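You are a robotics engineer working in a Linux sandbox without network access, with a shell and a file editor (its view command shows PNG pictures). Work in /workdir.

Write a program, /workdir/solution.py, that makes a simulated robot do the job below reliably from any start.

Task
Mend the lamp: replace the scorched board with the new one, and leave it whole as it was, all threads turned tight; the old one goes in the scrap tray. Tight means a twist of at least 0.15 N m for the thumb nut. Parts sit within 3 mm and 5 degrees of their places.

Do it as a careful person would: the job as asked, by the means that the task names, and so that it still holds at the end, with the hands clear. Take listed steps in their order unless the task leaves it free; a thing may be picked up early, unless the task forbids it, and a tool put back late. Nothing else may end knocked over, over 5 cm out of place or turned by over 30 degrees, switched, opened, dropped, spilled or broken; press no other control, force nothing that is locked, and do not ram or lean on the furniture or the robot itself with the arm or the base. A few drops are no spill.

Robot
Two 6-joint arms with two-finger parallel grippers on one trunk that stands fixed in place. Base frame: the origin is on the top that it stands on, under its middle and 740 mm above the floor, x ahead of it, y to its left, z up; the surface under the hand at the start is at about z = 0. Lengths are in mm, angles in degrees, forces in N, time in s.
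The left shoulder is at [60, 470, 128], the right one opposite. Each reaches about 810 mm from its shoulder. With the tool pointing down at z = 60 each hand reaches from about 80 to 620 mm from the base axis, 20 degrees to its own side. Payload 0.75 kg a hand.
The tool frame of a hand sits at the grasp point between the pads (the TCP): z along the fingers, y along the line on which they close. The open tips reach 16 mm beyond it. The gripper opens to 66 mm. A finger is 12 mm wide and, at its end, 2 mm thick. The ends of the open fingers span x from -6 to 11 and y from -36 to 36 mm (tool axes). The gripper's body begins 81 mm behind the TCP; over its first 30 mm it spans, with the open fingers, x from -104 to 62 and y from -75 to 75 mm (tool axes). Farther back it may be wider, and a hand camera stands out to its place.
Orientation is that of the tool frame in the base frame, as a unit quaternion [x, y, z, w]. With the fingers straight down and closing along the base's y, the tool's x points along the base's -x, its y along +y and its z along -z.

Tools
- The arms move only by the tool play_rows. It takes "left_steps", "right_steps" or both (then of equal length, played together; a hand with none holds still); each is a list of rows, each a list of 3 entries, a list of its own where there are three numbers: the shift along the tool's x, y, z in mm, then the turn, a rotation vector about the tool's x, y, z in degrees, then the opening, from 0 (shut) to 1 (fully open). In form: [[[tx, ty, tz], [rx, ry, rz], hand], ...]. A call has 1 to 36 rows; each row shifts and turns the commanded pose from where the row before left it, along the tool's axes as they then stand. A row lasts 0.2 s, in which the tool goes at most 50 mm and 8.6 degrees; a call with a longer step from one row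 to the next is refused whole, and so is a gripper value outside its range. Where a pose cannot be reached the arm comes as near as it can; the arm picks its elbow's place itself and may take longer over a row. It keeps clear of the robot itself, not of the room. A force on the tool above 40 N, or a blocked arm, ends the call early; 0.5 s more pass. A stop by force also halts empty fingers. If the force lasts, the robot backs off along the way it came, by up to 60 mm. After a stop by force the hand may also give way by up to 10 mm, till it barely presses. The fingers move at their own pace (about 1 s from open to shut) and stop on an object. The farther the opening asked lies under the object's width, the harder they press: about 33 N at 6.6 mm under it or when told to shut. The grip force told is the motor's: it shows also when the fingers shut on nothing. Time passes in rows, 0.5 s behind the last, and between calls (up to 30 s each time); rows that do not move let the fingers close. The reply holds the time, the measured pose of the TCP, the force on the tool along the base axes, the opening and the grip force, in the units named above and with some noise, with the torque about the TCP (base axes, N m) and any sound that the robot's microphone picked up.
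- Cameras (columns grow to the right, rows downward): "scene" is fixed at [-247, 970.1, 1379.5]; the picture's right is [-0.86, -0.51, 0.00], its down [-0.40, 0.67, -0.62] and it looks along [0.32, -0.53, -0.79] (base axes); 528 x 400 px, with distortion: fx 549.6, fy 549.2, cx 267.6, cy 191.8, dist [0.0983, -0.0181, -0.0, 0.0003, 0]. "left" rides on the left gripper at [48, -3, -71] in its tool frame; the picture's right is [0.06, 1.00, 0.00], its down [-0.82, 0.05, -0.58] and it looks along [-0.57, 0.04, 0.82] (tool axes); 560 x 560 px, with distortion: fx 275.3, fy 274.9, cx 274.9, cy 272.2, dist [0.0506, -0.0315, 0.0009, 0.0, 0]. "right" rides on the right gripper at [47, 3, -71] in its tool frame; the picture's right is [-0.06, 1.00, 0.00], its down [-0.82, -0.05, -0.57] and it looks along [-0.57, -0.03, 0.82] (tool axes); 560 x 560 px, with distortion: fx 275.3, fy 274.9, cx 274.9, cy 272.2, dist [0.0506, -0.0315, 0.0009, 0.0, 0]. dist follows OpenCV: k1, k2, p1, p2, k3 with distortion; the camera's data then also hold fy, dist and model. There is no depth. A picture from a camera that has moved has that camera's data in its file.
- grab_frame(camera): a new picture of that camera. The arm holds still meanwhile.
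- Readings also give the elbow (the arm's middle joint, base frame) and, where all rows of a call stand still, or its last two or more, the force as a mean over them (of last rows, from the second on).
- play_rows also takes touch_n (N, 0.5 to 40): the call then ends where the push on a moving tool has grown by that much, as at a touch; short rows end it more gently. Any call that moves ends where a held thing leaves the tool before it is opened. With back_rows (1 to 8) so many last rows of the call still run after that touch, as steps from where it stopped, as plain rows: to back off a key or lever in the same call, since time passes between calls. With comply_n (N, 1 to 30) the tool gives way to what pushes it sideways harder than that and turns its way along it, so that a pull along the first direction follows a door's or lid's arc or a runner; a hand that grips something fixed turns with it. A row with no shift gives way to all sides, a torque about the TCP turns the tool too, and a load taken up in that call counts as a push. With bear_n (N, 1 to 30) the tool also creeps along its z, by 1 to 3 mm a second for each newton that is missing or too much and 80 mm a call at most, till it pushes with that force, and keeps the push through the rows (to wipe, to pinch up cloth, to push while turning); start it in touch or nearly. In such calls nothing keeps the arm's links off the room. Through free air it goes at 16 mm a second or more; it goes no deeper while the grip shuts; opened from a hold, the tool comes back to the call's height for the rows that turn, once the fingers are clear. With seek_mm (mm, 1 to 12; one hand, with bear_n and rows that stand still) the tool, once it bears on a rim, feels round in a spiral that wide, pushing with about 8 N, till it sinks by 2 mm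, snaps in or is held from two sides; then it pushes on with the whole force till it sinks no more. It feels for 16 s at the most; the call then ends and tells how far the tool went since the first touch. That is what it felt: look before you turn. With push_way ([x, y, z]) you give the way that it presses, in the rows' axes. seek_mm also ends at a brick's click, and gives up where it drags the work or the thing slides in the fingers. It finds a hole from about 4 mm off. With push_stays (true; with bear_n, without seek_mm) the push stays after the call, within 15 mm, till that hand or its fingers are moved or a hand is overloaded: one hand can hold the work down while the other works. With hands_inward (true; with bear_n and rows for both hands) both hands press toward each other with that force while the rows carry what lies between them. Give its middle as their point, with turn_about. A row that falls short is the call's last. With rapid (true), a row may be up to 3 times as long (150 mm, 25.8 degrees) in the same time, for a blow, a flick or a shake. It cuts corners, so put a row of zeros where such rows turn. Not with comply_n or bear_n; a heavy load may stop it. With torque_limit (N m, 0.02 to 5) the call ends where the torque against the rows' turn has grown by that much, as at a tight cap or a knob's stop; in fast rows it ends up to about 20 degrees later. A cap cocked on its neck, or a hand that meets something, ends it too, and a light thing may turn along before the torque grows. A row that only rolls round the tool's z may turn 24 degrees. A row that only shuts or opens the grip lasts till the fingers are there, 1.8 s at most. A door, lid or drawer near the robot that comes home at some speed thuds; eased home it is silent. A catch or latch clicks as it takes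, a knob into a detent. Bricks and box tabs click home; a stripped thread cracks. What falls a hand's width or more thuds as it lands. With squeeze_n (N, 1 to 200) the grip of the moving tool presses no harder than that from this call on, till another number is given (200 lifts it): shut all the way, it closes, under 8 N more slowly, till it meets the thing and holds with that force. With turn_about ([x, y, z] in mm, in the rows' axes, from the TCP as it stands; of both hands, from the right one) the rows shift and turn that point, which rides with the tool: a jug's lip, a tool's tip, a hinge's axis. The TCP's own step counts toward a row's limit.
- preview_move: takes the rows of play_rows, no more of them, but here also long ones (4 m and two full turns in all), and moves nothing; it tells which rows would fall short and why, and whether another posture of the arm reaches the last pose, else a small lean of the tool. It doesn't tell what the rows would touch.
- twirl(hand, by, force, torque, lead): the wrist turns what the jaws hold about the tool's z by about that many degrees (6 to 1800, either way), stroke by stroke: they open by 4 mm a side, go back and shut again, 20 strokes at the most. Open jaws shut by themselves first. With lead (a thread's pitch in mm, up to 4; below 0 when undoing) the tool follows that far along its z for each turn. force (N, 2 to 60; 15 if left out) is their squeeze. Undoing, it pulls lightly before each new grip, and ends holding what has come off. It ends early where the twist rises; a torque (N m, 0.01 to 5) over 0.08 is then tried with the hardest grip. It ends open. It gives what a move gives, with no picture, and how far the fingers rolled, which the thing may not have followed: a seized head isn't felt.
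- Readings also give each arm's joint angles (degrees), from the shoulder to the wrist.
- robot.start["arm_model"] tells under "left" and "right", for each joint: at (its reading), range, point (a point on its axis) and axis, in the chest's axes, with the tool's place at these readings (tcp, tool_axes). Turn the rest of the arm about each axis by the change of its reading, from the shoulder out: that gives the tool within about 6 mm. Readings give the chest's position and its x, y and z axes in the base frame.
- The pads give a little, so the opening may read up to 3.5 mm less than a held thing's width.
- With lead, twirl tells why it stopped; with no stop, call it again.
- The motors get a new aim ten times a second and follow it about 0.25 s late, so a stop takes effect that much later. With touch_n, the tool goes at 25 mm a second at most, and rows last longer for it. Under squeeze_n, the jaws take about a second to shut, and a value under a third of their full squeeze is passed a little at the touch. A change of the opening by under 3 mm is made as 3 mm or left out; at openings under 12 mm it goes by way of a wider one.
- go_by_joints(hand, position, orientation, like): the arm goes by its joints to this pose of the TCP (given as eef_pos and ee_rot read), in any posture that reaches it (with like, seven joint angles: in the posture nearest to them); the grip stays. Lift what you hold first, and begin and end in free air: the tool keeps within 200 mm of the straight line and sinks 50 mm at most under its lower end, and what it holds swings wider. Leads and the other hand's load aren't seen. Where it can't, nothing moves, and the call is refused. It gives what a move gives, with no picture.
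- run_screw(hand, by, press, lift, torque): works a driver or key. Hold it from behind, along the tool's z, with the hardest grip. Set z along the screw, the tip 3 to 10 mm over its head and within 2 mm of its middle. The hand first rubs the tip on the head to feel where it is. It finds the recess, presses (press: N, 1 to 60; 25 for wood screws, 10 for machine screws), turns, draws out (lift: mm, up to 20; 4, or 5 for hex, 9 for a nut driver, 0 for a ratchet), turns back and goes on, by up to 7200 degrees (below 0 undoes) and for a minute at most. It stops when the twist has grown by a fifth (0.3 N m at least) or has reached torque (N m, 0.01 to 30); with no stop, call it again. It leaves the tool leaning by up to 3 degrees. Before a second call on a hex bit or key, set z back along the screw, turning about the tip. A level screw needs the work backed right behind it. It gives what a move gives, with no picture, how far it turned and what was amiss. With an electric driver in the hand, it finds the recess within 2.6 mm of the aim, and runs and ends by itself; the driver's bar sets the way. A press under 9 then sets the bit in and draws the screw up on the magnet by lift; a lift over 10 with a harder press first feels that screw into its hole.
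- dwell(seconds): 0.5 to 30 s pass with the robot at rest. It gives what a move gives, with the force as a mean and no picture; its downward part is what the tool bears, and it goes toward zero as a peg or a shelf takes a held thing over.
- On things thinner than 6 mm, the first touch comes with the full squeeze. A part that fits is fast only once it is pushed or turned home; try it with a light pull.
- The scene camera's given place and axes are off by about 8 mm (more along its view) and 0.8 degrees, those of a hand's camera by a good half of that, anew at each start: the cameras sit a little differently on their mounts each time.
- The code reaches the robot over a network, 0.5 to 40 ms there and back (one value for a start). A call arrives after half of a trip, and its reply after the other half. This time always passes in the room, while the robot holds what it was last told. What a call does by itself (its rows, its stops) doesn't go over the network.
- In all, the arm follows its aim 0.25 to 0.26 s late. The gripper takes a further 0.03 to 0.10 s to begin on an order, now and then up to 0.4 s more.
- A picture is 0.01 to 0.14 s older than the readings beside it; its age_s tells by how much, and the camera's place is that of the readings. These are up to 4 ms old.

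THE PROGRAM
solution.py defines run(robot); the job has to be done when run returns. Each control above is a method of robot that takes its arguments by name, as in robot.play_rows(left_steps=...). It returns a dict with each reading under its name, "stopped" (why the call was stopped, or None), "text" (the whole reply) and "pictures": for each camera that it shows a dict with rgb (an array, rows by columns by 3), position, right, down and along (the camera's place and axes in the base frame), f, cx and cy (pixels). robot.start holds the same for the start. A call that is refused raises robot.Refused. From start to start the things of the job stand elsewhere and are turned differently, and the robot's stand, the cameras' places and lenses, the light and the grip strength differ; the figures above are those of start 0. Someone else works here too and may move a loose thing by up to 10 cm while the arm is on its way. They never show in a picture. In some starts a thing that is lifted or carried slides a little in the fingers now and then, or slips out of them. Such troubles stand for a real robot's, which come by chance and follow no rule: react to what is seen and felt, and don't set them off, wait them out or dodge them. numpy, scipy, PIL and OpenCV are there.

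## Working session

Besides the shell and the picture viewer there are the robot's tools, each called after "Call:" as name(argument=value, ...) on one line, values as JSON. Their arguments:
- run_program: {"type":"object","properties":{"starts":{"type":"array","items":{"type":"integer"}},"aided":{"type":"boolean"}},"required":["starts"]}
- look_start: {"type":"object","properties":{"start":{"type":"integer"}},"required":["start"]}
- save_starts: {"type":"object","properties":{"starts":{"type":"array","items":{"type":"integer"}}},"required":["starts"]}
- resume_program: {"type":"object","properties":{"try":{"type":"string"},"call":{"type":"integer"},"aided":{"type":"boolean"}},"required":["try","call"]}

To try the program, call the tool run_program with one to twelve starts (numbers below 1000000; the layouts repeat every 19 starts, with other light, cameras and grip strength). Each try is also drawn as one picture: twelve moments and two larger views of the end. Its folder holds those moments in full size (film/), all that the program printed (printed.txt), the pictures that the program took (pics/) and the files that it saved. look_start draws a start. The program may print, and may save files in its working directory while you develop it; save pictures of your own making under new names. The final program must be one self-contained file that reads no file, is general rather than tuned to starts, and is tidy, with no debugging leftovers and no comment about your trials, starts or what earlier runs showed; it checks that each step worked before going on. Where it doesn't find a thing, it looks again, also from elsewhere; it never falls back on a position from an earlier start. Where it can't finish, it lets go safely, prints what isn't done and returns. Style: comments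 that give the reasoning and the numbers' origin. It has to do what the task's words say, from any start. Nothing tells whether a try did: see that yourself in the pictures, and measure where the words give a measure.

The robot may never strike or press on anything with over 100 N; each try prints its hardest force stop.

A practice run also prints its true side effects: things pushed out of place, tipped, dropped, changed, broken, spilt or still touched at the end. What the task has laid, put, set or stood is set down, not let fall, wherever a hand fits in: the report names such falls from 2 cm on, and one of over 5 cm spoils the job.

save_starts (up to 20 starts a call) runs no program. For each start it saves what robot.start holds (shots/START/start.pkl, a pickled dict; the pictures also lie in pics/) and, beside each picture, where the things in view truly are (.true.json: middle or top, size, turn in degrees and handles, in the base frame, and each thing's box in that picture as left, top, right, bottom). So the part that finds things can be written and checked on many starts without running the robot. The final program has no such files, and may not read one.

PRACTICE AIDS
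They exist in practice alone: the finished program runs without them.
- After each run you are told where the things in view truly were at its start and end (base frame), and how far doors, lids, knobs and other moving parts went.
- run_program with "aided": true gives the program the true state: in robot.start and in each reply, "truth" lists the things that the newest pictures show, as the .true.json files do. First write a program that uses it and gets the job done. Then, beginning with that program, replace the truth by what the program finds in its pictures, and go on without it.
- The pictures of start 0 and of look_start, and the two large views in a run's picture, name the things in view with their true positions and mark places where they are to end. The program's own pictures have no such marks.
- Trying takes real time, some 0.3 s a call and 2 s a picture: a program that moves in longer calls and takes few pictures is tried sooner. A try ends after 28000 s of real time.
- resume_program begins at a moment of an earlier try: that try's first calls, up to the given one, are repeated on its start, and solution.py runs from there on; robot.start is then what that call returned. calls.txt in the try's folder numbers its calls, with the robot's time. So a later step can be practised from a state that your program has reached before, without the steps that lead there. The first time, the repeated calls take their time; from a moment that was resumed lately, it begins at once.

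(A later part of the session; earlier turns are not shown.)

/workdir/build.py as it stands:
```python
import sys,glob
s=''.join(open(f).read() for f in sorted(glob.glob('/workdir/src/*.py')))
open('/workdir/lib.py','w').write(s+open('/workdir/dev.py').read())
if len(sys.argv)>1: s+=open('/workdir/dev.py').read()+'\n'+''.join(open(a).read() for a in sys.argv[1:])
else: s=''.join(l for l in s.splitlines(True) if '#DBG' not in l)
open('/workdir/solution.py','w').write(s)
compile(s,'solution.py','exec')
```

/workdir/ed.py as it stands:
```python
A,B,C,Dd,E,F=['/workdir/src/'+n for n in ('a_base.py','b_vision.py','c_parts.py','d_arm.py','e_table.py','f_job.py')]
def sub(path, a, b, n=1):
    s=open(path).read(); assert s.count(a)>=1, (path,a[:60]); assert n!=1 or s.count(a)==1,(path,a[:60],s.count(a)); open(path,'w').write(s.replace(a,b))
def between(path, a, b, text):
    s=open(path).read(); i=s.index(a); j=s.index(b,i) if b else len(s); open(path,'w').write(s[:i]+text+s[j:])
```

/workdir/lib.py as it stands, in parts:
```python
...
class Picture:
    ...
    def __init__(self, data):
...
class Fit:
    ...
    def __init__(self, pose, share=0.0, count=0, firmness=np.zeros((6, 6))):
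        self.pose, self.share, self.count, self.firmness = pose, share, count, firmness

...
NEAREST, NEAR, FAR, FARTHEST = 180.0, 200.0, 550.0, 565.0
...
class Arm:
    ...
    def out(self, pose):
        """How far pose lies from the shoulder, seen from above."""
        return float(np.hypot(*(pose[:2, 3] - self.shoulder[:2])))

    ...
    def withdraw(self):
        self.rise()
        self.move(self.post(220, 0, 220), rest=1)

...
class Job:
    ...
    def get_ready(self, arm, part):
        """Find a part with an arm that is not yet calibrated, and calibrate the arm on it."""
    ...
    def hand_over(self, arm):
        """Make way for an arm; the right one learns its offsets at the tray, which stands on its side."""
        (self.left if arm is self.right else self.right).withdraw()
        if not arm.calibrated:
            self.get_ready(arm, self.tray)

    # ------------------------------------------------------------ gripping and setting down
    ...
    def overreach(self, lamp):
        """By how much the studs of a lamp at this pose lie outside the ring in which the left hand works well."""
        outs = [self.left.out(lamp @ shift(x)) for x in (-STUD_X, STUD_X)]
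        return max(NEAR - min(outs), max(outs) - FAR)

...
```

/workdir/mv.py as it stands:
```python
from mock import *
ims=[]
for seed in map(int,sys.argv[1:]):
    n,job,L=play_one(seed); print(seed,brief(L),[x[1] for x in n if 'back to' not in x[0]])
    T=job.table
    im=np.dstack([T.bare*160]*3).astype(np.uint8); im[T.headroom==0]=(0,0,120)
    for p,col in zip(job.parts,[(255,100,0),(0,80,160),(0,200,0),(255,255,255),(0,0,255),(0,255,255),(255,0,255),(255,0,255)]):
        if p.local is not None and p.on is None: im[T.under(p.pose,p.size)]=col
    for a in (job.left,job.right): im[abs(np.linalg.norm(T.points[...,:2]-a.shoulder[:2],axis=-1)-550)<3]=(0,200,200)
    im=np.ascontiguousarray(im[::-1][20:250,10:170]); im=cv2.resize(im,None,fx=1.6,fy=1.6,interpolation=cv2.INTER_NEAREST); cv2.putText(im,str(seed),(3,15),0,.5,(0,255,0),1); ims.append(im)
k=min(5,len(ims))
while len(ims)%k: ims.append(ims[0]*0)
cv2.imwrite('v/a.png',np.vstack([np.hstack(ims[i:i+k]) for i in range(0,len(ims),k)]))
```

```bash
cd /workdir; for s in 16 8 2 7 4 9; do echo "== $s"; grep -hE "Could not|Not done|twists|drawn|Traceback|fallen|sound|heard|^slide|SCENARIO|truth" runs/058_start$s/log.txt | cut -c1-200; done
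```

```text
== 16
   truth lamp case [245.0, 94.0, 33.0] -86.0 0 
   truth new board [398.0, -311.0, 6.0] 40.0 0 
SCENARIO set (245, 94) call 121
twists [0.0, 0.3] 20.3
twists [0.0, 0.03, -0.01, 0.07, 0.04, 0.04, 0.04, 0.07, -0.02, 0.02, 0.11, 0.07, 0.04] 19.2
twists [0.0, 0.16, 0.26, 0.24, 0.25, 0.35] 19.2
== 8
   truth lamp case [211.0, 46.0, 33.0] -110.0 0 
   truth new board [406.0, -64.0, 6.0] -69.0 0 
SCENARIO set (211, 46) call 124
twists [0.0, 0.26, 0.16] 20.5
twists [0.0, 0.32] 19.8
twists [0.0, 0.18, 0.25, 0.24, 0.34] 19.0
== 2
   truth lamp case [475.0, 43.0, 33.0] -98.0 0 
   truth new board [265.0, 222.0, 6.0] -128.0 0 
SCENARIO set (428, 71) call 55
slide left -20 -25 0 [472.81  36.44   0.    -0.    -0.   -98.53] [ 412.81  106.44    0.     -0.     -0.   -128.53]
Could not fit the new board: the new board does not go on.
twists [0.0, 0.27, 0.43] 19.2
twists [0.0, 0.05, 0.01, 0.05, 0.01, 0.05, 0.04, 0.04, 0.04, 0.02, 0.07, 0.05, 0.03] 19.0
twists [0.0, 0.24, 0.24, 0.27, 0.21, 0.14] 20.3
== 7
   truth lamp case [461.0, -60.0, 33.0] -121.0 0 
   truth new board [252.0, 128.0, 6.0] 103.0 0 
SCENARIO set (430, -37) call 84
slide right -20 0 45 [ 461.28  -56.85    0.     -0.     -0.   -120.73] [ 351.28   53.15    0.     -0.     -0.   -140.73]
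Could not put back the lens: stopped in row 6 (left hand): the held thing left the tool; the commanded pose is now the measured one.
    fallen c594 lens 0.97 762 [334.21  60.18  56.84] -138.4 1.0 24.38s
   truth lamp lens [336.0, 57.0, 58.0] -139.0 0 
twists [0.0, 0.21, 0.16, 0.1] 20.0
twists [0.0, 0.25, 0.29, 0.21] 20.4
twists [0.0, 0.22, 0.19, 0.14] 20.2
twists [0.0, 0.16, 0.17, 0.13, 0.09, 0.04, -0.03, 0.1, 0.2, 0.27, 0.25, 0.32] 19.2
== 4
   truth lamp case [337.0, 148.0, 33.0] -78.0 0 
   truth new board [165.0, 14.0, 6.0] 99.0 0 
SCENARIO set (337, 148) call 58
twists [0.0, 0.24, 0.24, 0.24, 0.37] 20.4
twists [0.0, 0.26, 0.31] 19.7
== 9
   truth lamp case [297.0, -106.0, 33.0] -149.0 0 
   truth new board [221.0, 384.0, 6.0] -88.0 0 
SCENARIO set (333, 29) call 88
slide right -20 0 0 [ 284.24 -107.3     0.     -0.     -0.   -148.75] [ 244.24    2.7     0.     -0.     -0.   -148.75]
twists [0.0, 0.22, 0.25, 0.33] 20.4
twists [0.0, 0.31] 19.4
```

View /workdir/runs/058_start9/film.png

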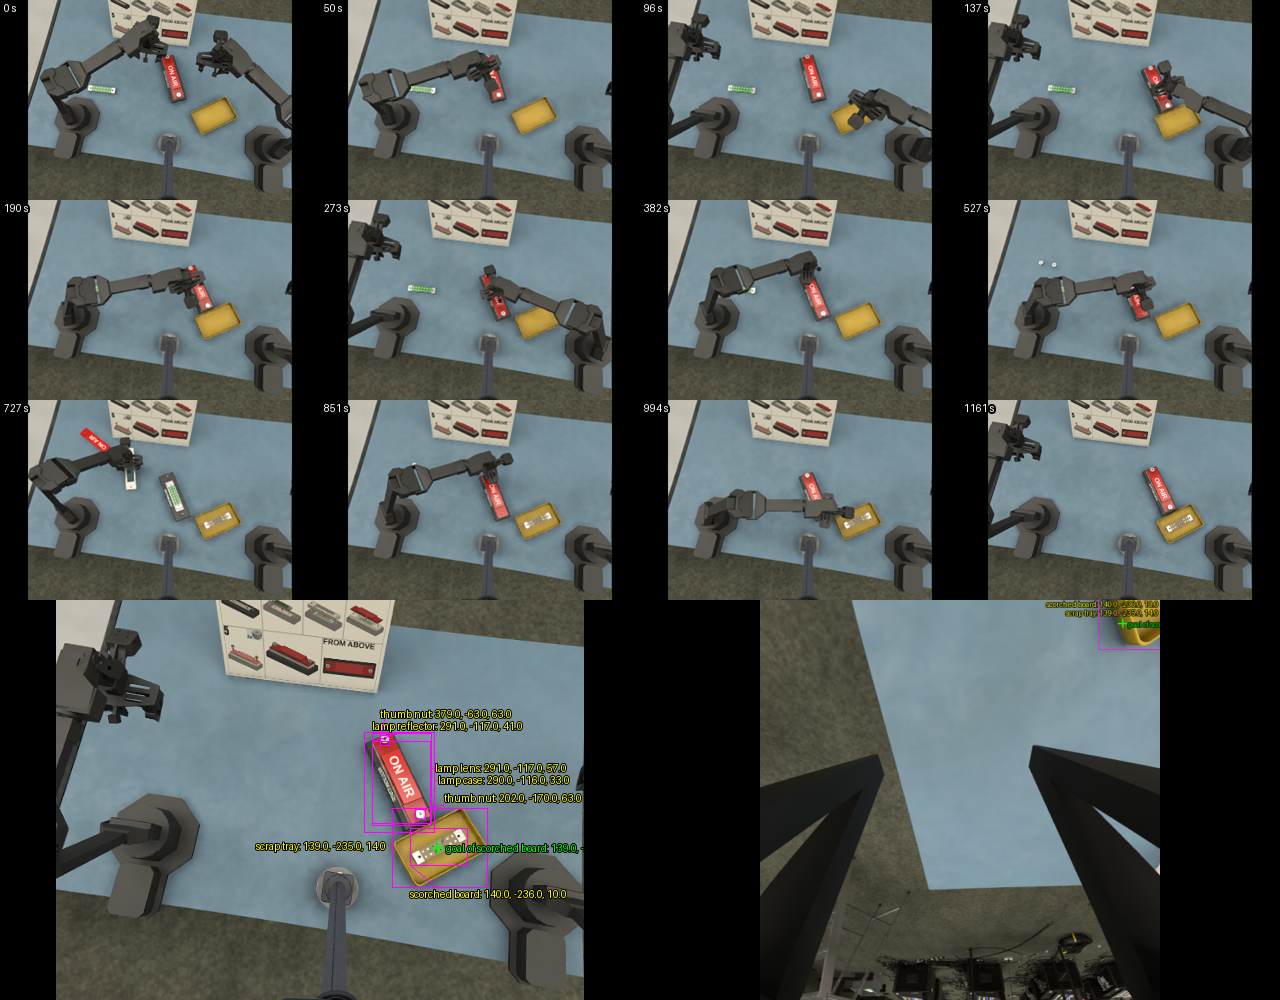

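```bash
cd /workdir; python3 build.py full.py; export OMP_NUM_THREADS=1 OPENBLAS_NUM_THREADS=1; time python3 mock.py 1380 1700 | grep -v "back to its"
```

```text
103 ('take off the first nut', '(slide left)') [1380, 1381, 1385, 1388, 1389, 1392, 1393]
11 ('take off the first nut', '(slide right)') [1394, 1413, 1432, 1508, 1527, 1622, 1624]
4 ('fit the new board', '(draw new board)') [1544, 1563, 1624, 1696]
3 ('take off the first nut', '(slide left leaning)') [1470, 1489, 1693]
1 ('take off the first nut', '(slide right leaning)') [1565]
1 ('take off the lens', 'load hits leaflet') [1695]
real	6m26.913s
user	12m18.820s
sys	0m0.701s
```

```bash
cd /workdir; export OMP_NUM_THREADS=1 OPENBLAS_NUM_THREADS=1; time python3 mock.py 100 300 | grep -v "back to its"
```

```text
59 ('take off the first nut', '(slide left)') [102, 103, 104, 110, 113, 115, 124]
15 ('take off the first nut', '(slide right)') [123, 125, 136, 140, 176, 190, 207]
8 ('make room in the middle of the table', 'FAIL the scrap tray is not to be seen') [106, 114, 126, 210, 219, 243, 277]
5 ('fit the new board', '(draw new board)') [116, 157, 162, 197, 297]
3 ('take off the first nut', 'FAIL the scrap tray is not to be seen') [190, 239, 240]
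1 ('take off the first nut', 'right short by 0') [136]
1 ('take off the first nut', 'right short by 20') [136]
1 ('find the lamp and the new board', 'FAIL the scrap tray is not to be seen') [152]
1 ('take off the first nut', '(slide left staged)') [176]
real	4m5.299s
user	7m58.369s
sys	0m0.721s
```

```bash
cd /workdir; python3 - <<'E'
from ed import *
sub(F,'''        """Make way for an arm; the right one learns its offsets at the tray, which stands on its side."""''',
'''        """Make way for an arm. The right one first learns its offsets, at a thing that stands on its side."""''')
sub(F,'''            self.get_ready(arm, self.tray)
''','''            things = (self.tray, self.case, self.new)  # what the left camera has not seen lies over there too
            self.get_ready(arm, min(things, key=lambda part: part.local is not None and arm.out(part.pose) > FARTHEST + 50))
''')
E
cat > o.py <<'E'

LAST = 3
_ho = Job.hand_over
def hand_over(self, arm):
    if not arm.calibrated and Job.__init__.__name__ == 'again':
        self.left.withdraw(); self.get_ready(arm, self.case if self.overreach(self.case.pose) > 0 else self.new)
    _ho(self, arm)
Job.hand_over = hand_over
E
python3 build.py full.py sc1.py o.py; export OMP_NUM_THREADS=1 OPENBLAS_NUM_THREADS=1; python3 mv.py 106 114 126 210 219 243 277 190 239 240 152 136
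```

```text
106 case(329,-50,-154) new(134,-173,-64) tray(188,252,-116) leaf(675,210,-98) ['(slide right)']
114 case(256,55,-84) new(248,-161,-29) tray(346,311,-166) leaf(674,-114,-93) ['(slide left)']
126 case(256,-33,-105) new(407,-82,-157) tray(269,234,-18) leaf(607,217,-78) ['(slide left)']
210 case(411,-70,-95) new(267,-129,-89) tray(257,243,-171) leaf(631,-13,-82) ['(slide right)']
219 case(309,-54,-155) new(85,-162,-135) tray(192,266,85) leaf(588,-101,-80) ['(slide right)']
243 case(268,-25,-70) new(101,-174,-164) tray(397,238,-15) leaf(641,40,-92) ['(slide left)']
277 case(313,10,-168) new(104,-188,-106) tray(352,264,69) leaf(667,18,-82) ['(slide left)']
190 case(367,-53,-104) new(288,391,123) tray(198,244,-59) leaf(616,34,-83) ['(slide right)', 'hand hits leaflet', 'hand hits leaflet']
239 case(433,-13,-103) new(132,118,20) tray(382,306,109) leaf(667,-21,-102) ['(slide right)']
240 case(351,-95,-141) new(228,98,23) tray(229,284,133) leaf(666,-77,-75) ['(slide right)']
152 case(292,-80,-127) new(425,-202,-111) tray(318,250,58) leaf(609,-99,-86) ['(slide right)']
136 case(319,-51,-149) new(89,92,159) tray(394,159,-174) leaf(649,165,-84) ['(slide right)']
```

Call:
run_program(starts=[16,7,8], aided=true)

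```text
start 16: the program ran to its end; ended at 449 s after 314 calls; force stops 0; side effects: none; picture: runs/059_start16/film.png
truly, at the start (base frame, mm): lamp case middle [245.0, 94.0, 33.0], turned -86.0 degrees; new board middle [273.0, 347.0, 6.0], turned 63.0 degrees; lamp reflector middle [245.0, 94.0, 41.0], turned -86.0 degrees; lamp lens middle [245.0, 94.0, 57.0], turned -86.0 degrees; thumb nut middle [238.0, 197.0, 63.0], turned -86.0 degrees; thumb nut middle [252.0, -9.0, 63.0], turned -86.0 degrees; scrap tray top [252.0, -185.0, 4.0], turned -27.0 degrees; scrap tray middle [252.0, -185.0, 14.0], turned -27.0 degrees; leaflet middle [599.0, 27.0, 133.0], turned -95.0 degrees
truly, at the end (base frame, mm): lamp case middle [245.0, 94.0, 33.0], turned -86.0 degrees; new board middle [195.0, 281.0, 6.0], turned -156.0 degrees; lamp reflector middle [245.0, 94.0, 41.0], turned -86.0 degrees; lamp lens middle [245.0, 94.0, 58.0], turned -86.0 degrees; thumb nut middle [333.0, 524.0, 8.0], turned -130.0 degrees; thumb nut middle [252.0, -9.0, 63.0], turned -86.0 degrees; scrap tray top [252.0, -185.0, 4.0], turned -27.0 degrees; scrap tray middle [252.0, -185.0, 14.0], turned -27.0 degrees

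start 7: the program ran to its end; ended at 495 s after 328 calls; force stops 0; side effects: none; picture: runs/059_start7/film.png
truly, at the start (base frame, mm): lamp case middle [430.0, -37.0, 33.0], turned -125.0 degrees; new board middle [252.0, 128.0, 6.0], turned 103.0 degrees; lamp reflector middle [430.0, -37.0, 41.0], turned -125.0 degrees; lamp lens middle [430.0, -37.0, 57.0], turned -125.0 degrees; thumb nut middle [489.0, 48.0, 63.0], turned -125.0 degrees; thumb nut middle [371.0, -121.0, 63.0], turned -125.0 degrees; scrap tray top [407.0, -322.0, 4.0], turned -58.0 degrees; scrap tray middle [407.0, -322.0, 14.0], turned -58.0 degrees; leaflet middle [670.0, -21.0, 133.0], turned -94.0 degrees
truly, at the end (base frame, mm): lamp case middle [325.0, 71.0, 33.0], turned -125.0 degrees; new board middle [203.0, 267.0, 6.0], turned 104.0 degrees; lamp reflector middle [325.0, 71.0, 41.0], turned -125.0 degrees; lamp lens middle [325.0, 71.0, 58.0], turned -125.0 degrees; thumb nut middle [333.0, 517.0, 8.0], turned -166.0 degrees; thumb nut middle [267.0, -14.0, 63.0], turned -125.0 degrees; scrap tray top [407.0, -322.0, 4.0], turned -58.0 degrees; scrap tray middle [407.0, -322.0, 14.0], turned -58.0 degrees

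start 8: the program ran to its end; ended at 481 s after 330 calls; force stops 0; side effects: none; picture: runs/059_start8/film.png
truly, at the start (base frame, mm): lamp case middle [211.0, 46.0, 33.0], turned -110.0 degrees; new board middle [235.0, 281.0, 6.0], turned -27.0 degrees; lamp reflector middle [211.0, 46.0, 41.0], turned -110.0 degrees; lamp lens middle [211.0, 46.0, 57.0], turned -110.0 degrees; thumb nut middle [245.0, 143.0, 63.0], turned -110.0 degrees; thumb nut middle [176.0, -51.0, 63.0], turned -110.0 degrees; scrap tray top [327.0, -257.0, 4.0], turned -59.0 degrees; scrap tray middle [327.0, -257.0, 14.0], turned -59.0 degrees; leaflet middle [592.0, 41.0, 133.0], turned -101.0 degrees
truly, at the end (base frame, mm): lamp case middle [210.0, 46.0, 33.0], turned -109.0 degrees; new board middle [207.0, 278.0, 6.0], turned -115.0 degrees; lamp reflector middle [210.0, 46.0, 41.0], turned -109.0 degrees; lamp lens middle [210.0, 46.0, 58.0], turned -109.0 degrees; thumb nut middle [330.0, 533.0, 8.0], turned -156.0 degrees; thumb nut middle [176.0, -51.0, 63.0], turned -109.0 degrees; scrap tray top [327.0, -257.0, 4.0], turned -59.0 degrees; scrap tray middle [327.0, -257.0, 14.0], turned -59.0 degrees
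```

```bash
cd /workdir; for s in 16 7 8; do echo "== $s"; grep -hE "Could not|Not done|Traceback|^slide|SCENARIO|^cal|^lower new|mended" runs/059_start$s/log.txt | cut -c1-200; done
```

```text
== 16
cal left 5 [-0.   -0.06  0.1   1.81  0.41  1.3   0.06 -0.03 -0.24 -0.13 -0.14 -0.05  3.33 -9.6   1.68] 20.5
lower new board 6 [4.21 4.57] [ 0.12 -0.22  1.61 -0.26 -0.28  0.1 ]
lower new board -1.5 [-0.11 -0.23] [-0.51 -0.25  0.17  0.06 -0.02  0.13]
cal right 5 [ 0.   -0.09 -0.1   0.42 -0.31  1.04 -0.02  0.01  0.01  0.04 -0.1   0.02 -1.99  2.01 -1.13] 3.1
lower new board 6 [5.76 5.96] [ 0.23 -0.06  0.14 -0.08  0.07 -0.11]
lower new board -1.5 [0.74 0.89] [-0.6  -0.2  -0.82 -0.04  0.07  0.  ]
SCENARIO set (245, 94) call 120
cal left 5 [ -0.    -0.37   0.49   1.85   0.35   1.52   0.03  -0.    -0.08   0.03  -0.01   0.02   1.49 -10.89   1.9 ] 17.3
cal right 5 [ 0.   -0.08 -0.13  0.36 -0.29  1.   -0.01 -0.01  0.   -0.05 -0.07 -0.03  3.53  0.1  -1.22] 3.1
lower new board 6 [4.96 4.24] [-0.61  1.05  1.4   0.37 -0.06  0.2 ]
lower new board -1.5 [1.63 1.51] [-0.36  0.65 -1.57  0.07  0.09  0.24]
lower new board 6 [6.2  6.29] [ 0.17  0.19 -0.24  0.19  0.04  0.36]
lower new board -1.5 [-0.5 -0.3] [-0.33  0.98  0.4   0.32  0.03  0.56]
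The lamp is mended.
== 7
cal left 5 [ 0.   -0.72  1.06 -1.37  0.44 -1.03 -0.01  0.04  0.06  0.23  0.01  0.15 -8.91 -6.25 -1.46] 24.8
cal right 5 [-0.   -0.35  0.07  1.15 -1.12 -2.01 -0.02 -0.03  0.01 -0.2  -0.1  -0.11 -7.87  9.37  1.85] 2.7
SCENARIO set (430, -37) call 108
cal left 5 [-0.   -0.36  0.57 -1.18  0.54 -0.89  0.    0.03 -0.02  0.15 -0.03  0.1  -8.04 -3.57 -1.03] 24.3
Could not make room in the middle of the table: stopped in row 9 (left hand): the held thing left the tool; the commanded pose is now the measured one.
lower new board 6 [6.11 6.25] [ 0.52 -0.59 -0.18  0.07  0.02  0.08]
lower new board -1.5 [-1.17 -0.98] [ 0.47 -0.41  1.07  0.08  0.07  0.1 ]
slide right -20 0 45 [ 455.45  -39.08    0.     -0.     -0.   -118.38] [ 335.45   70.92    0.     -0.     -0.   -128.39]
cal right 5 [  0.    -0.13  -0.05   1.1   -1.54  -1.87   0.04  -0.03  -0.07  -0.22   0.07  -0.12 -10.45  -3.41   1.72] 15.5
cal left 5 [-0.    0.08 -0.23 -1.15  0.98 -1.17  0.01 -0.    0.02 -0.06  0.1  -0.03  0.56  1.24 -0.24] 6.9
The lamp is mended.
== 8
cal left 5 [  0.    -0.14   0.15   5.98  -0.01   0.89   0.03   0.01  -0.08   0.04   0.04   0.02  27.97 -22.85   1.77] 28.5
lower new board 6 [5.48 5.12] [ 0.78 -0.49  0.7  -0.24 -0.19 -0.12]
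lower new board -1.5 [0.38 0.53] [ 0.67  0.26 -0.46  0.05 -0.13 -0.03]
cal right 5 [ 0.   -0.27  0.21 -2.21  0.35  1.82 -0.01  0.   -0.    0.01 -0.12  0.01 14.7   0.24 -1.33] 1.1
lower new board 6 [5.86 5.82] [-0.06  0.31  0.16 -0.11  0.23 -0.1 ]
lower new board -1.5 [1.33 1.44] [-0.04  0.36 -1.39 -0.02  0.23 -0.15]
SCENARIO set (211, 46) call 124
cal left 5 [ -0.    -0.18   0.25   5.94  -0.1    0.64   0.03  -0.    -0.12  -0.02   0.    -0.01  27.73 -22.7    1.56] 30.4
cal right 5 [ 0.   -0.31  0.33 -2.3   0.18  1.81 -0.   -0.01 -0.02 -0.14 -0.07 -0.07 12.2   4.1  -1.39] 6.3
lower new board 6 [3.42 3.77] [-0.04  1.22  2.4   0.17 -0.02 -0.14]
lower new board -1.5 [-0.02 -0.16] [-0.88  0.59  0.09 -0.02  0.31 -0.13]
lower new board 6 [5.76 5.68] [ 0.15 -0.16  0.28  0.08  0.26 -0.21]
lower new board -1.5 [-1.08 -0.75] [-0.35  0.46  0.92  0.22  0.07  0.08]
The lamp is mended.
```

```bash
cd /workdir && ls && wc -l src/*.py && cat build.py
```

```text
build.py
cover.pkl
dev.py
dl.sh
dr.sh
dr2.sh
drop.py
drop2.py
ed.py
fit.py
fits.pkl
full.py
kin.py
lg.py
lib.py
mock.py
mont.py
mv.py
o.py
old
peeks.pkl
pics
pk.py
rs.sh
runs
sc1.py
shots
solution.py
src
start0
t1.py
t10.py
t11.py
t12.py
t13.py
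t14.py
t15.py
t16.py
t17.py
t18.py
t19.py
t2.py
t20.py
t21.py
t22.py
t23.py
t24.py
t25.py
t26.py
t27.py
t28.py
t29.py
t3.py
t30.py
t31.py
t32.py
t33.py
t4.py
t5.py
t6.py
t7.py
t8.py
t9.py
v
x1.py
x2.py
x3.py
x4.py
x5.py
x5lib.py
x6.py
x7.py
x8.py
x9.py
  115 src/a_base.py
  255 src/b_vision.py
  167 src/c_parts.py
  297 src/d_arm.py
   81 src/e_table.py
  779 src/f_job.py
 1694 total
import sys,glob
s=''.join(open(f).read() for f in sorted(glob.glob('/workdir/src/*.py')))
open('/workdir/lib.py','w').write(s+open('/workdir/dev.py').read())
if len(sys.argv)>1: s+=open('/workdir/dev.py').read()+'\n'+''.join(open(a).read() for a in sys.argv[1:])
else: s=''.join(l for l in s.splitlines(True) if '#DBG' not in l)
open('/workdir/solution.py','w').write(s)
compile(s,'solution.py','exec')
```

```bash
cd /workdir && cat src/a_base.py src/b_vision.py
```

```text
"""Mend the door lamp: replace its scorched board with the new one.

The lamp is a stack on two studs: case, board, reflector, lens and two thumb nuts. The left arm takes it apart,
lays the parts on bare table, and builds it up again round the new board. The right arm helps where the left
does not reach: at the scrap tray, and to slide a lamp that stands too far off, which is slid back at the end.

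The holes have under 1 mm of play, while the arms' readings are off by millimetres and degrees. So each arm
first learns its camera's mount and its joints' offsets from its own pictures. From then on every part is
placed by fitting a model of its edges to the hand camera's picture: before it is gripped, while it is held,
and after it is let go. A step whose check fails raises Mishap and is tried again from how things then stand.

Lengths are in mm and angles in degrees; a pose is a 4 x 4 matrix, in the base frame unless said otherwise.
"""
import contextlib
import itertools

import cv2
import numpy as np
from scipy.optimize import least_squares
from scipy.spatial.transform import Rotation


class Mishap(Exception):
    """A step did not work; it may be tried again."""


# ---------------------------------------------------------------- geometry

def turn(vector):
    return cv2.Rodrigues(np.array(vector, float))[0]


def rotvec(matrix):
    return Rotation.from_matrix(matrix).as_rotvec()


def frame(rotation=np.eye(3), origin=(0, 0, 0)):
    pose = np.eye(4)
    pose[:3, :3] = rotation
    pose[:3, 3] = origin
    return pose


def shift(x=0.0, y=0.0, z=0.0):
    return frame(origin=(x, y, z))


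def spin(axis, degrees):
    return frame(turn(np.eye(3)["xyz".index(axis)] * np.radians(degrees)))


def flat(x, y, yaw, z=0.0):
    """The pose of something that lies level."""
    return shift(x, y, z) @ spin("z", yaw)


def inv(pose):
    return frame(pose[:3, :3].T, -pose[:3, :3].T @ pose[:3, 3])


def apply(pose, points):
    return np.asarray(points, float) @ pose[:3, :3].T + pose[:3, 3]


def twist(six):
    return frame(turn(six[3:]), six[:3])


def untwist(pose):
    return np.r_[pose[:3, 3], rotvec(pose[:3, :3])]


def unit(v):
    return v / np.maximum(np.linalg.norm(v, axis=-1, keepdims=True), 1e-12)


def yaw_of(pose):
    return np.degrees(np.arctan2(pose[1, 0], pose[0, 0]))


def tilt_of(pose):
    return np.degrees(np.arccos(np.clip(pose[2, 2], -1, 1)))


def levelled(pose, z):
    return flat(pose[0, 3], pose[1, 3], yaw_of(pose), z)


def raised(pose, z):
    """The same pose, lifted to z if it lies lower."""
    return shift(z=max(0.0, z - pose[2, 3])) @ pose


def wrap(degrees, period=360.0):
    return (degrees + period / 2) % period - period / 2


def gap(goal, pose):
    """What is missing from pose to goal, along and about the base's axes (mm, radians)."""
    return np.r_[goal[:3, 3] - pose[:3, 3], rotvec(goal[:3, :3] @ pose[:3, :3].T)]


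def distance(a, b):
    return float(np.linalg.norm(a[:3, 3] - b[:3, 3]))


def apart(a, b):
    """Distance of two poses, seen from above."""
    return float(np.hypot(*(a[:2, 3] - b[:2, 3])))


TO_RADIANS = np.r_[1, 1, 1, [np.pi / 180] * 3]  # for three lengths and three angles

# Fingers straight down; the camera then looks along the +x of the frame that this is put on.
DOWN = spin("y", 180)


# ---------------------------------------------------------------- pictures

class Picture:
    """One camera picture, its lens and (as .pose) where the camera is believed to be."""

    def __init__(self, data):
        axes = np.array([data["right"], data["down"], data["along"]], float).T
        self.pose = frame(Rotation.from_matrix(axes).as_matrix(), data["position"])
        self.focal = np.array([data["f"], data.get("fy", data["f"])], float)
        self.centre = np.array([data["cx"], data["cy"]], float)
        self.dist = np.array(data.get("dist", np.zeros(5)), float)
        self.rgb = np.asarray(data["rgb"])
        self.smooth = cv2.GaussianBlur(self.rgb.astype(np.float32), (0, 0), 0.7)
        self.size = np.array(self.rgb.shape[1::-1])
        self.hidden = np.zeros(self.rgb.shape[:2], np.uint8)
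        self.balance = np.ones(3)

    def pixel(self, points):
        """Project points given in the camera's frame."""
        depth = np.maximum(points[..., 2], 1e-3)
        x, y = points[..., 0] / depth, points[..., 1] / depth
        k1, k2, p1, p2, k3 = self.dist
        r2 = np.minimum(x * x + y * y, 2.2)  # beyond the picture's corner the polynomial folds back
        gain = 1 + r2 * (k1 + r2 * (k2 + r2 * k3))
        bent = [x * gain + 2 * p1 * x * y + p2 * (r2 + 2 * x * x),
                y * gain + p1 * (r2 + 2 * y * y) + 2 * p2 * x * y]
        return np.stack(bent, -1) * self.focal + self.centre

    def shows(self, points):
        """Pixels of points in the camera's frame, and whether each is in the picture and not behind a finger."""
        pixels = self.pixel(points)
        ok = (points[..., 2] > 15) & (pixels > 3).all(-1) & (pixels < self.size - 4).all(-1)
        whole = np.clip(np.round(pixels), 0, self.size - 1).astype(int)
        return pixels, ok & (self.hidden[whole[..., 1], whole[..., 0]] == 0)

    def sample(self, pixels, image=None):
        pixels = np.clip(pixels, -9, 9999).astype(np.float32)
        return cv2.remap(self.smooth if image is None else image, pixels[..., 0], pixels[..., 1],
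                         cv2.INTER_LINEAR, borderMode=cv2.BORDER_REPLICATE)


# An edge is a row of 12 numbers: point, tangent, outward direction, and the way in RGB
# in which the inside differs from the outside (zeros: any way).
RED, YELLOW, PALE = (1, -0.5, -0.5), (0.5, 0.2, -0.7), (-0.3, 0.6, 0.6)
DARK, BRIGHT, ANY = (-0.3, -0.3, -0.5), (0.5, 0.3, 0.2), (0, 0, 0)


def edge_rows(points, tangent, outward, sense):
    return np.hstack([points] + [np.broadcast_to(v, points.shape) for v in (tangent, outward, sense)])


def line(start, end, outward, sense, pitch=3.0):
    start, end = np.array(start, float), np.array(end, float)
    count = max(2, int(np.linalg.norm(end - start) / pitch))
    points = start + (end - start) * ((np.arange(count) + 0.5) / count)[:, None]
    return edge_rows(points, unit(end - start), outward, sense)


def ring(centre, radius, sense, count=20):
    angle = (np.arange(count) + 0.5) * 2 * np.pi / count
    outward = np.c_[np.cos(angle), np.sin(angle), 0 * angle]
    return edge_rows(np.array(centre) + radius * outward, np.cross([0, 0, 1], outward), outward, sense)


def outline(box, eye, sense, rounding=0.0, pitch=3.0):
    """The silhouette of a box (centre, half sizes) with rounded edges, as seen from eye."""
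    centre, core = np.array(box[0], float), np.array(box[1], float) - rounding
    rows = [np.zeros((0, 12))]
    for a in range(3):
        along, b, c = np.eye(3)[a], (a + 1) % 3, (a + 2) % 3
        for side_b, side_c in ((-1, -1), (-1, 1), (1, -1), (1, 1)):
            middle = centre + np.eye(3)[b] * side_b * core[b] + np.eye(3)[c] * side_c * core[c]
            sight = (eye - middle) * (1 - along)
            lean = min(1.0, rounding / np.linalg.norm(sight))
            for hand in (-1, 1):
                outward = hand * np.cross(along, unit(sight)) * np.sqrt(1 - lean ** 2) + unit(sight) * lean
                if outward[b] * side_b > 0 and outward[c] * side_c > 0:
                    at = middle + rounding * outward
                    rows.append(line(at - along * core[a], at + along * core[a], outward, sense, pitch))
    return np.vstack(rows)


def crosses(eye, points, box, margin=0.0, beyond=False):
    """Whether the sight lines to points meet a box on their way (or, with beyond, anywhere)."""
    sight = points - eye
    sight = np.where(abs(sight) < 1e-9, 1e-9, sight)
    half = np.array(box[1]) + margin
    near, far = (box[0] - half - eye) / sight, (box[0] + half - eye) / sight
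    enter, leave = np.minimum(near, far).max(1), np.maximum(near, far).min(1)
    return (enter < leave) & (leave > 0) & (beyond | (enter < 1))


def covered(eye, points, covers, margin, beyond=False):
    """Which points lie behind any of the covers, each a pose and its boxes."""
    hidden = np.zeros(len(points), bool)
    for pose, boxes in covers:
        for box in boxes:
            hidden |= crosses(apply(inv(pose), eye), apply(inv(pose), points), box, margin, beyond)
    return hidden


def measure_edges(picture, pose, edges, reach):
    """Look across each visible model edge, reach pixels to either side, for the colour step that suits it.

    Returns those edges, the pixels found, the normals in the picture and a weight from 0 to 1."""
    pixels, ok = picture.shows(apply(pose, edges[:, :3]))
    edges, pixels = edges[ok], pixels[ok]
    if len(edges) == 0:
        return edges, pixels, pixels, np.zeros(0)
    tangent = unit(picture.pixel(apply(pose, edges[:, :3] + 0.1 * edges[:, 3:6])) - pixels)
    normal = tangent[:, ::-1] * [1, -1]
    outward = picture.pixel(apply(pose, edges[:, :3] + 0.1 * edges[:, 6:9])) - pixels
    normal *= np.where((outward * normal).sum(1) < 0, -1, 1)[:, None]
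    steps = np.arange(-reach - 1, reach + 1.01, 0.5)
    across = pixels[:, None] + steps[None, :, None] * normal[:, None]
    profile = sum(picture.sample(across + k * tangent[:, None]) for k in (-1.2, 0, 1.2)) / 3
    slope, steps = profile[:, :-2] - profile[:, 2:], steps[1:-1]
    sense = edges[:, 9:12]
    score = np.where(sense.any(1)[:, None], np.einsum("nmc,nc->nm", slope, sense),
                     np.linalg.norm(slope, axis=2) / np.sqrt(3))
    peak = np.zeros(score.shape, bool)
    peak[:, 1:-1] = (score[:, 1:-1] >= score[:, :-2]) & (score[:, 1:-1] > score[:, 2:])
    merit = np.sqrt(np.maximum(score, 0)) * np.exp(-0.5 * (steps / (0.8 * reach)) ** 2)
    best = np.clip(np.argmax(np.where(peak, merit, -1), 1), 1, len(steps) - 2)
    each = np.arange(len(edges))
    left, top, right = score[each, best - 1], score[each, best], score[each, best + 1]
    offset = steps[best] + 0.25 * np.clip((left - right) / np.minimum(left - 2 * top + right, -1e-6), -1, 1)
    # Grain makes steps of about 2 grey levels per pixel; from 12 on an edge counts fully.
    weight = np.where(peak[each, best], np.clip((top - 2) / 10, 0, 1), 0)
    return edges, pixels + offset[:, None] * normal, normal, weight


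GOOD, SURE = 0.6, 0.85  # a fit is believed from the first share on; in clear view true ones pass the second


class Fit:
    """A fitted pose, the share of its edges that the pictures bear out, and how firmly they pin it."""

    def __init__(self, pose, share=0.0, count=0, firmness=np.zeros((6, 6))):
        self.pose, self.share, self.count, self.firmness = pose, share, count, firmness

    def __lt__(self, other):
        return self.share * self.count < other.share * other.count


def fit_pose(sights, guess, sigma, reaches=(10, 6, 3, 2, 2), start=None):
    """Lay a body's model edges on those in pictures.

    sights: (picture, the camera's pose, edges as a function of the eye in the body's frame).
    sigma says how far the body may lie off the guess: mm along and degrees about its own axes."""
    prior = np.diag(1 / (sigma * TO_RADIANS) ** 2)
    pose = guess if start is None else start
    for reach in reaches:
        found = []
        for picture, camera, edges in sights:
            seen = inv(camera) @ pose
            found.append(measure_edges(picture, seen, edges(inv(seen)[:3, 3]), reach))
        weight = np.concatenate([f[3] for f in found])
        if len(weight) < 8:
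            return Fit(pose)

        def misses(at):
            return np.concatenate([((pixels - picture.pixel(apply(inv(camera) @ at, rows[:, :3]))) * normal).sum(1)
                                   for (picture, camera, _), (rows, pixels, normal, _) in zip(sights, found)])

        miss = misses(pose)
        slopes = np.stack([(miss - misses(pose @ twist(np.eye(6)[k] * step))) / step
                           for k, step in enumerate([1e-2] * 3 + [1e-4] * 3)], 1)
        for round_ in range(4):
            scale = max(0.5, reach / (2 + round_))
            trust = weight / (1 + (miss / scale) ** 2) ** 2 / (2 * scale) ** 2
            firmness = slopes.T @ (slopes * trust[:, None])
            pull = slopes.T @ (trust * miss) + prior @ untwist(inv(pose) @ guess)
            pose = pose @ twist(np.linalg.solve(firmness + prior, pull))
            miss = misses(pose)
    # Play between parts and glare on white ones put an edge up to 0.9 mm off: 1 to 2 pixels, by its distance.
    # A long part still matches most of its edges when it is off lengthwise, so x and y are judged apart.
    good = (abs(miss) < np.clip(0.9 * np.linalg.norm(slopes[:, :3], axis=1), 1, 2)) & (weight > 0.25)
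    bearing = 1 - np.vstack([f[0] for f in found])[:, 3:5] ** 2
    return Fit(pose, float((good @ bearing / (bearing.sum(0) + 1)).min()), int((good & (abs(miss) < 1)).sum()), firmness)


def from_above(picture, pose, half, step):
    """The picture as it lies on the xy plane of pose: balanced colours, where they are known, and the points."""
    x, y = np.meshgrid(np.arange(-half[0], half[0] + step / 2, step), np.arange(-half[1], half[1] + step / 2, step))
    points = apply(pose, np.stack([x, y, 0 * x], -1))
    pixels, known = picture.shows(apply(inv(picture.pose), points))
    return picture.sample(pixels) * picture.balance, known, points


# Each camera's brightness and cast are balanced so that the blue-grey table top reads as this.
TABLE_RGB = np.array([128.0, 150.0, 160.0])


def balance_of(picture):
    """The gains for a camera, from what is bluish in its picture: under any cast, only the table is."""
    colours = picture.smooth[:picture.size[1] // 2].reshape(-1, 3)
    table = colours[(colours[:, 2] > 1.1 * colours[:, 0]) & (colours[:, 1] > 60)]
    return TABLE_RGB / np.median(table, 0) if len(table) > 0.05 * len(colours) else np.ones(3)


def is_table(r, g, b):
    return (r < 0.925 * g) & (b > 0.98 * g) & (g > 40)


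def is_other(r, g, b):
    return ~is_table(r, g, b)


def is_red(r, g, b):
    return (r - g > 0.16 * r + 6) & (g - b < 0.6 * (r - g))


def is_green(r, g, b):
    return (g - r > 0.1 * g + 3) & (g - b > 0.1 * g + 3)


def is_yellow(r, g, b):
    return (g - b > 0.3 * r + 6) & (r > g)


def is_white(r, g, b):
    return (r > 0.925 * g) & (b > 0.8 * r) & (g > 120)


def find_patch(pictures, colour, boxes, around, span, yaws, covers):
    """Where a level patch of one colour, shaped like the boxes from above, lies within span of the pose around.

    Returns the pose and a score: 1 where all of it is seen in that colour and none of its surroundings."""
    half = np.max([np.abs(centre) + half for centre, half in boxes], 0)[:2]
    step = float(np.clip(half[1] / 5, 2, 4))
    votes = []
    for picture in pictures:
        rgb, known, points = from_above(picture, around, [span + half[0] + 12] * 2, step)
        known[known] = ~covered(picture.pose[:3, 3], points[known], covers, 2.0, True)
        suits = colour(*np.moveaxis(rgb, -1, 0))
        votes.append([known & suits, known & ~suits])
    coloured, other = np.mean(votes, 0, np.float32)
    radius = int(np.linalg.norm(half + 12) / step)
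    x, y = np.meshgrid(*[np.arange(-radius, radius + 1) * step] * 2)
    far = np.linalg.norm(points[..., :2] - around[:2, 3], axis=-1) > span
    best = (around, -1.0)
    for yaw in yaws:
        own = apply(spin("z", -yaw), np.stack([x, y, 0 * x], -1))
        out = np.min([(abs(own - centre) - half)[..., :2].max(-1) for centre, half in boxes], 0)
        inside, rim = (out <= 0).astype(np.float32), ((out > 0) & (out < 12)).astype(np.float32)
        score = (cv2.filter2D(coloured, -1, inside - rim, borderType=cv2.BORDER_CONSTANT)
                 - 0.5 * cv2.filter2D(other, -1, inside, borderType=cv2.BORDER_CONSTANT)) / inside.sum()
        score[far] = -1
        at = np.unravel_index(np.argmax(score), score.shape)
        if score[at] > best[1]:
            best = (frame(around[:3, :3], points[at]) @ spin("z", yaw), float(score[at]))
    return best
```

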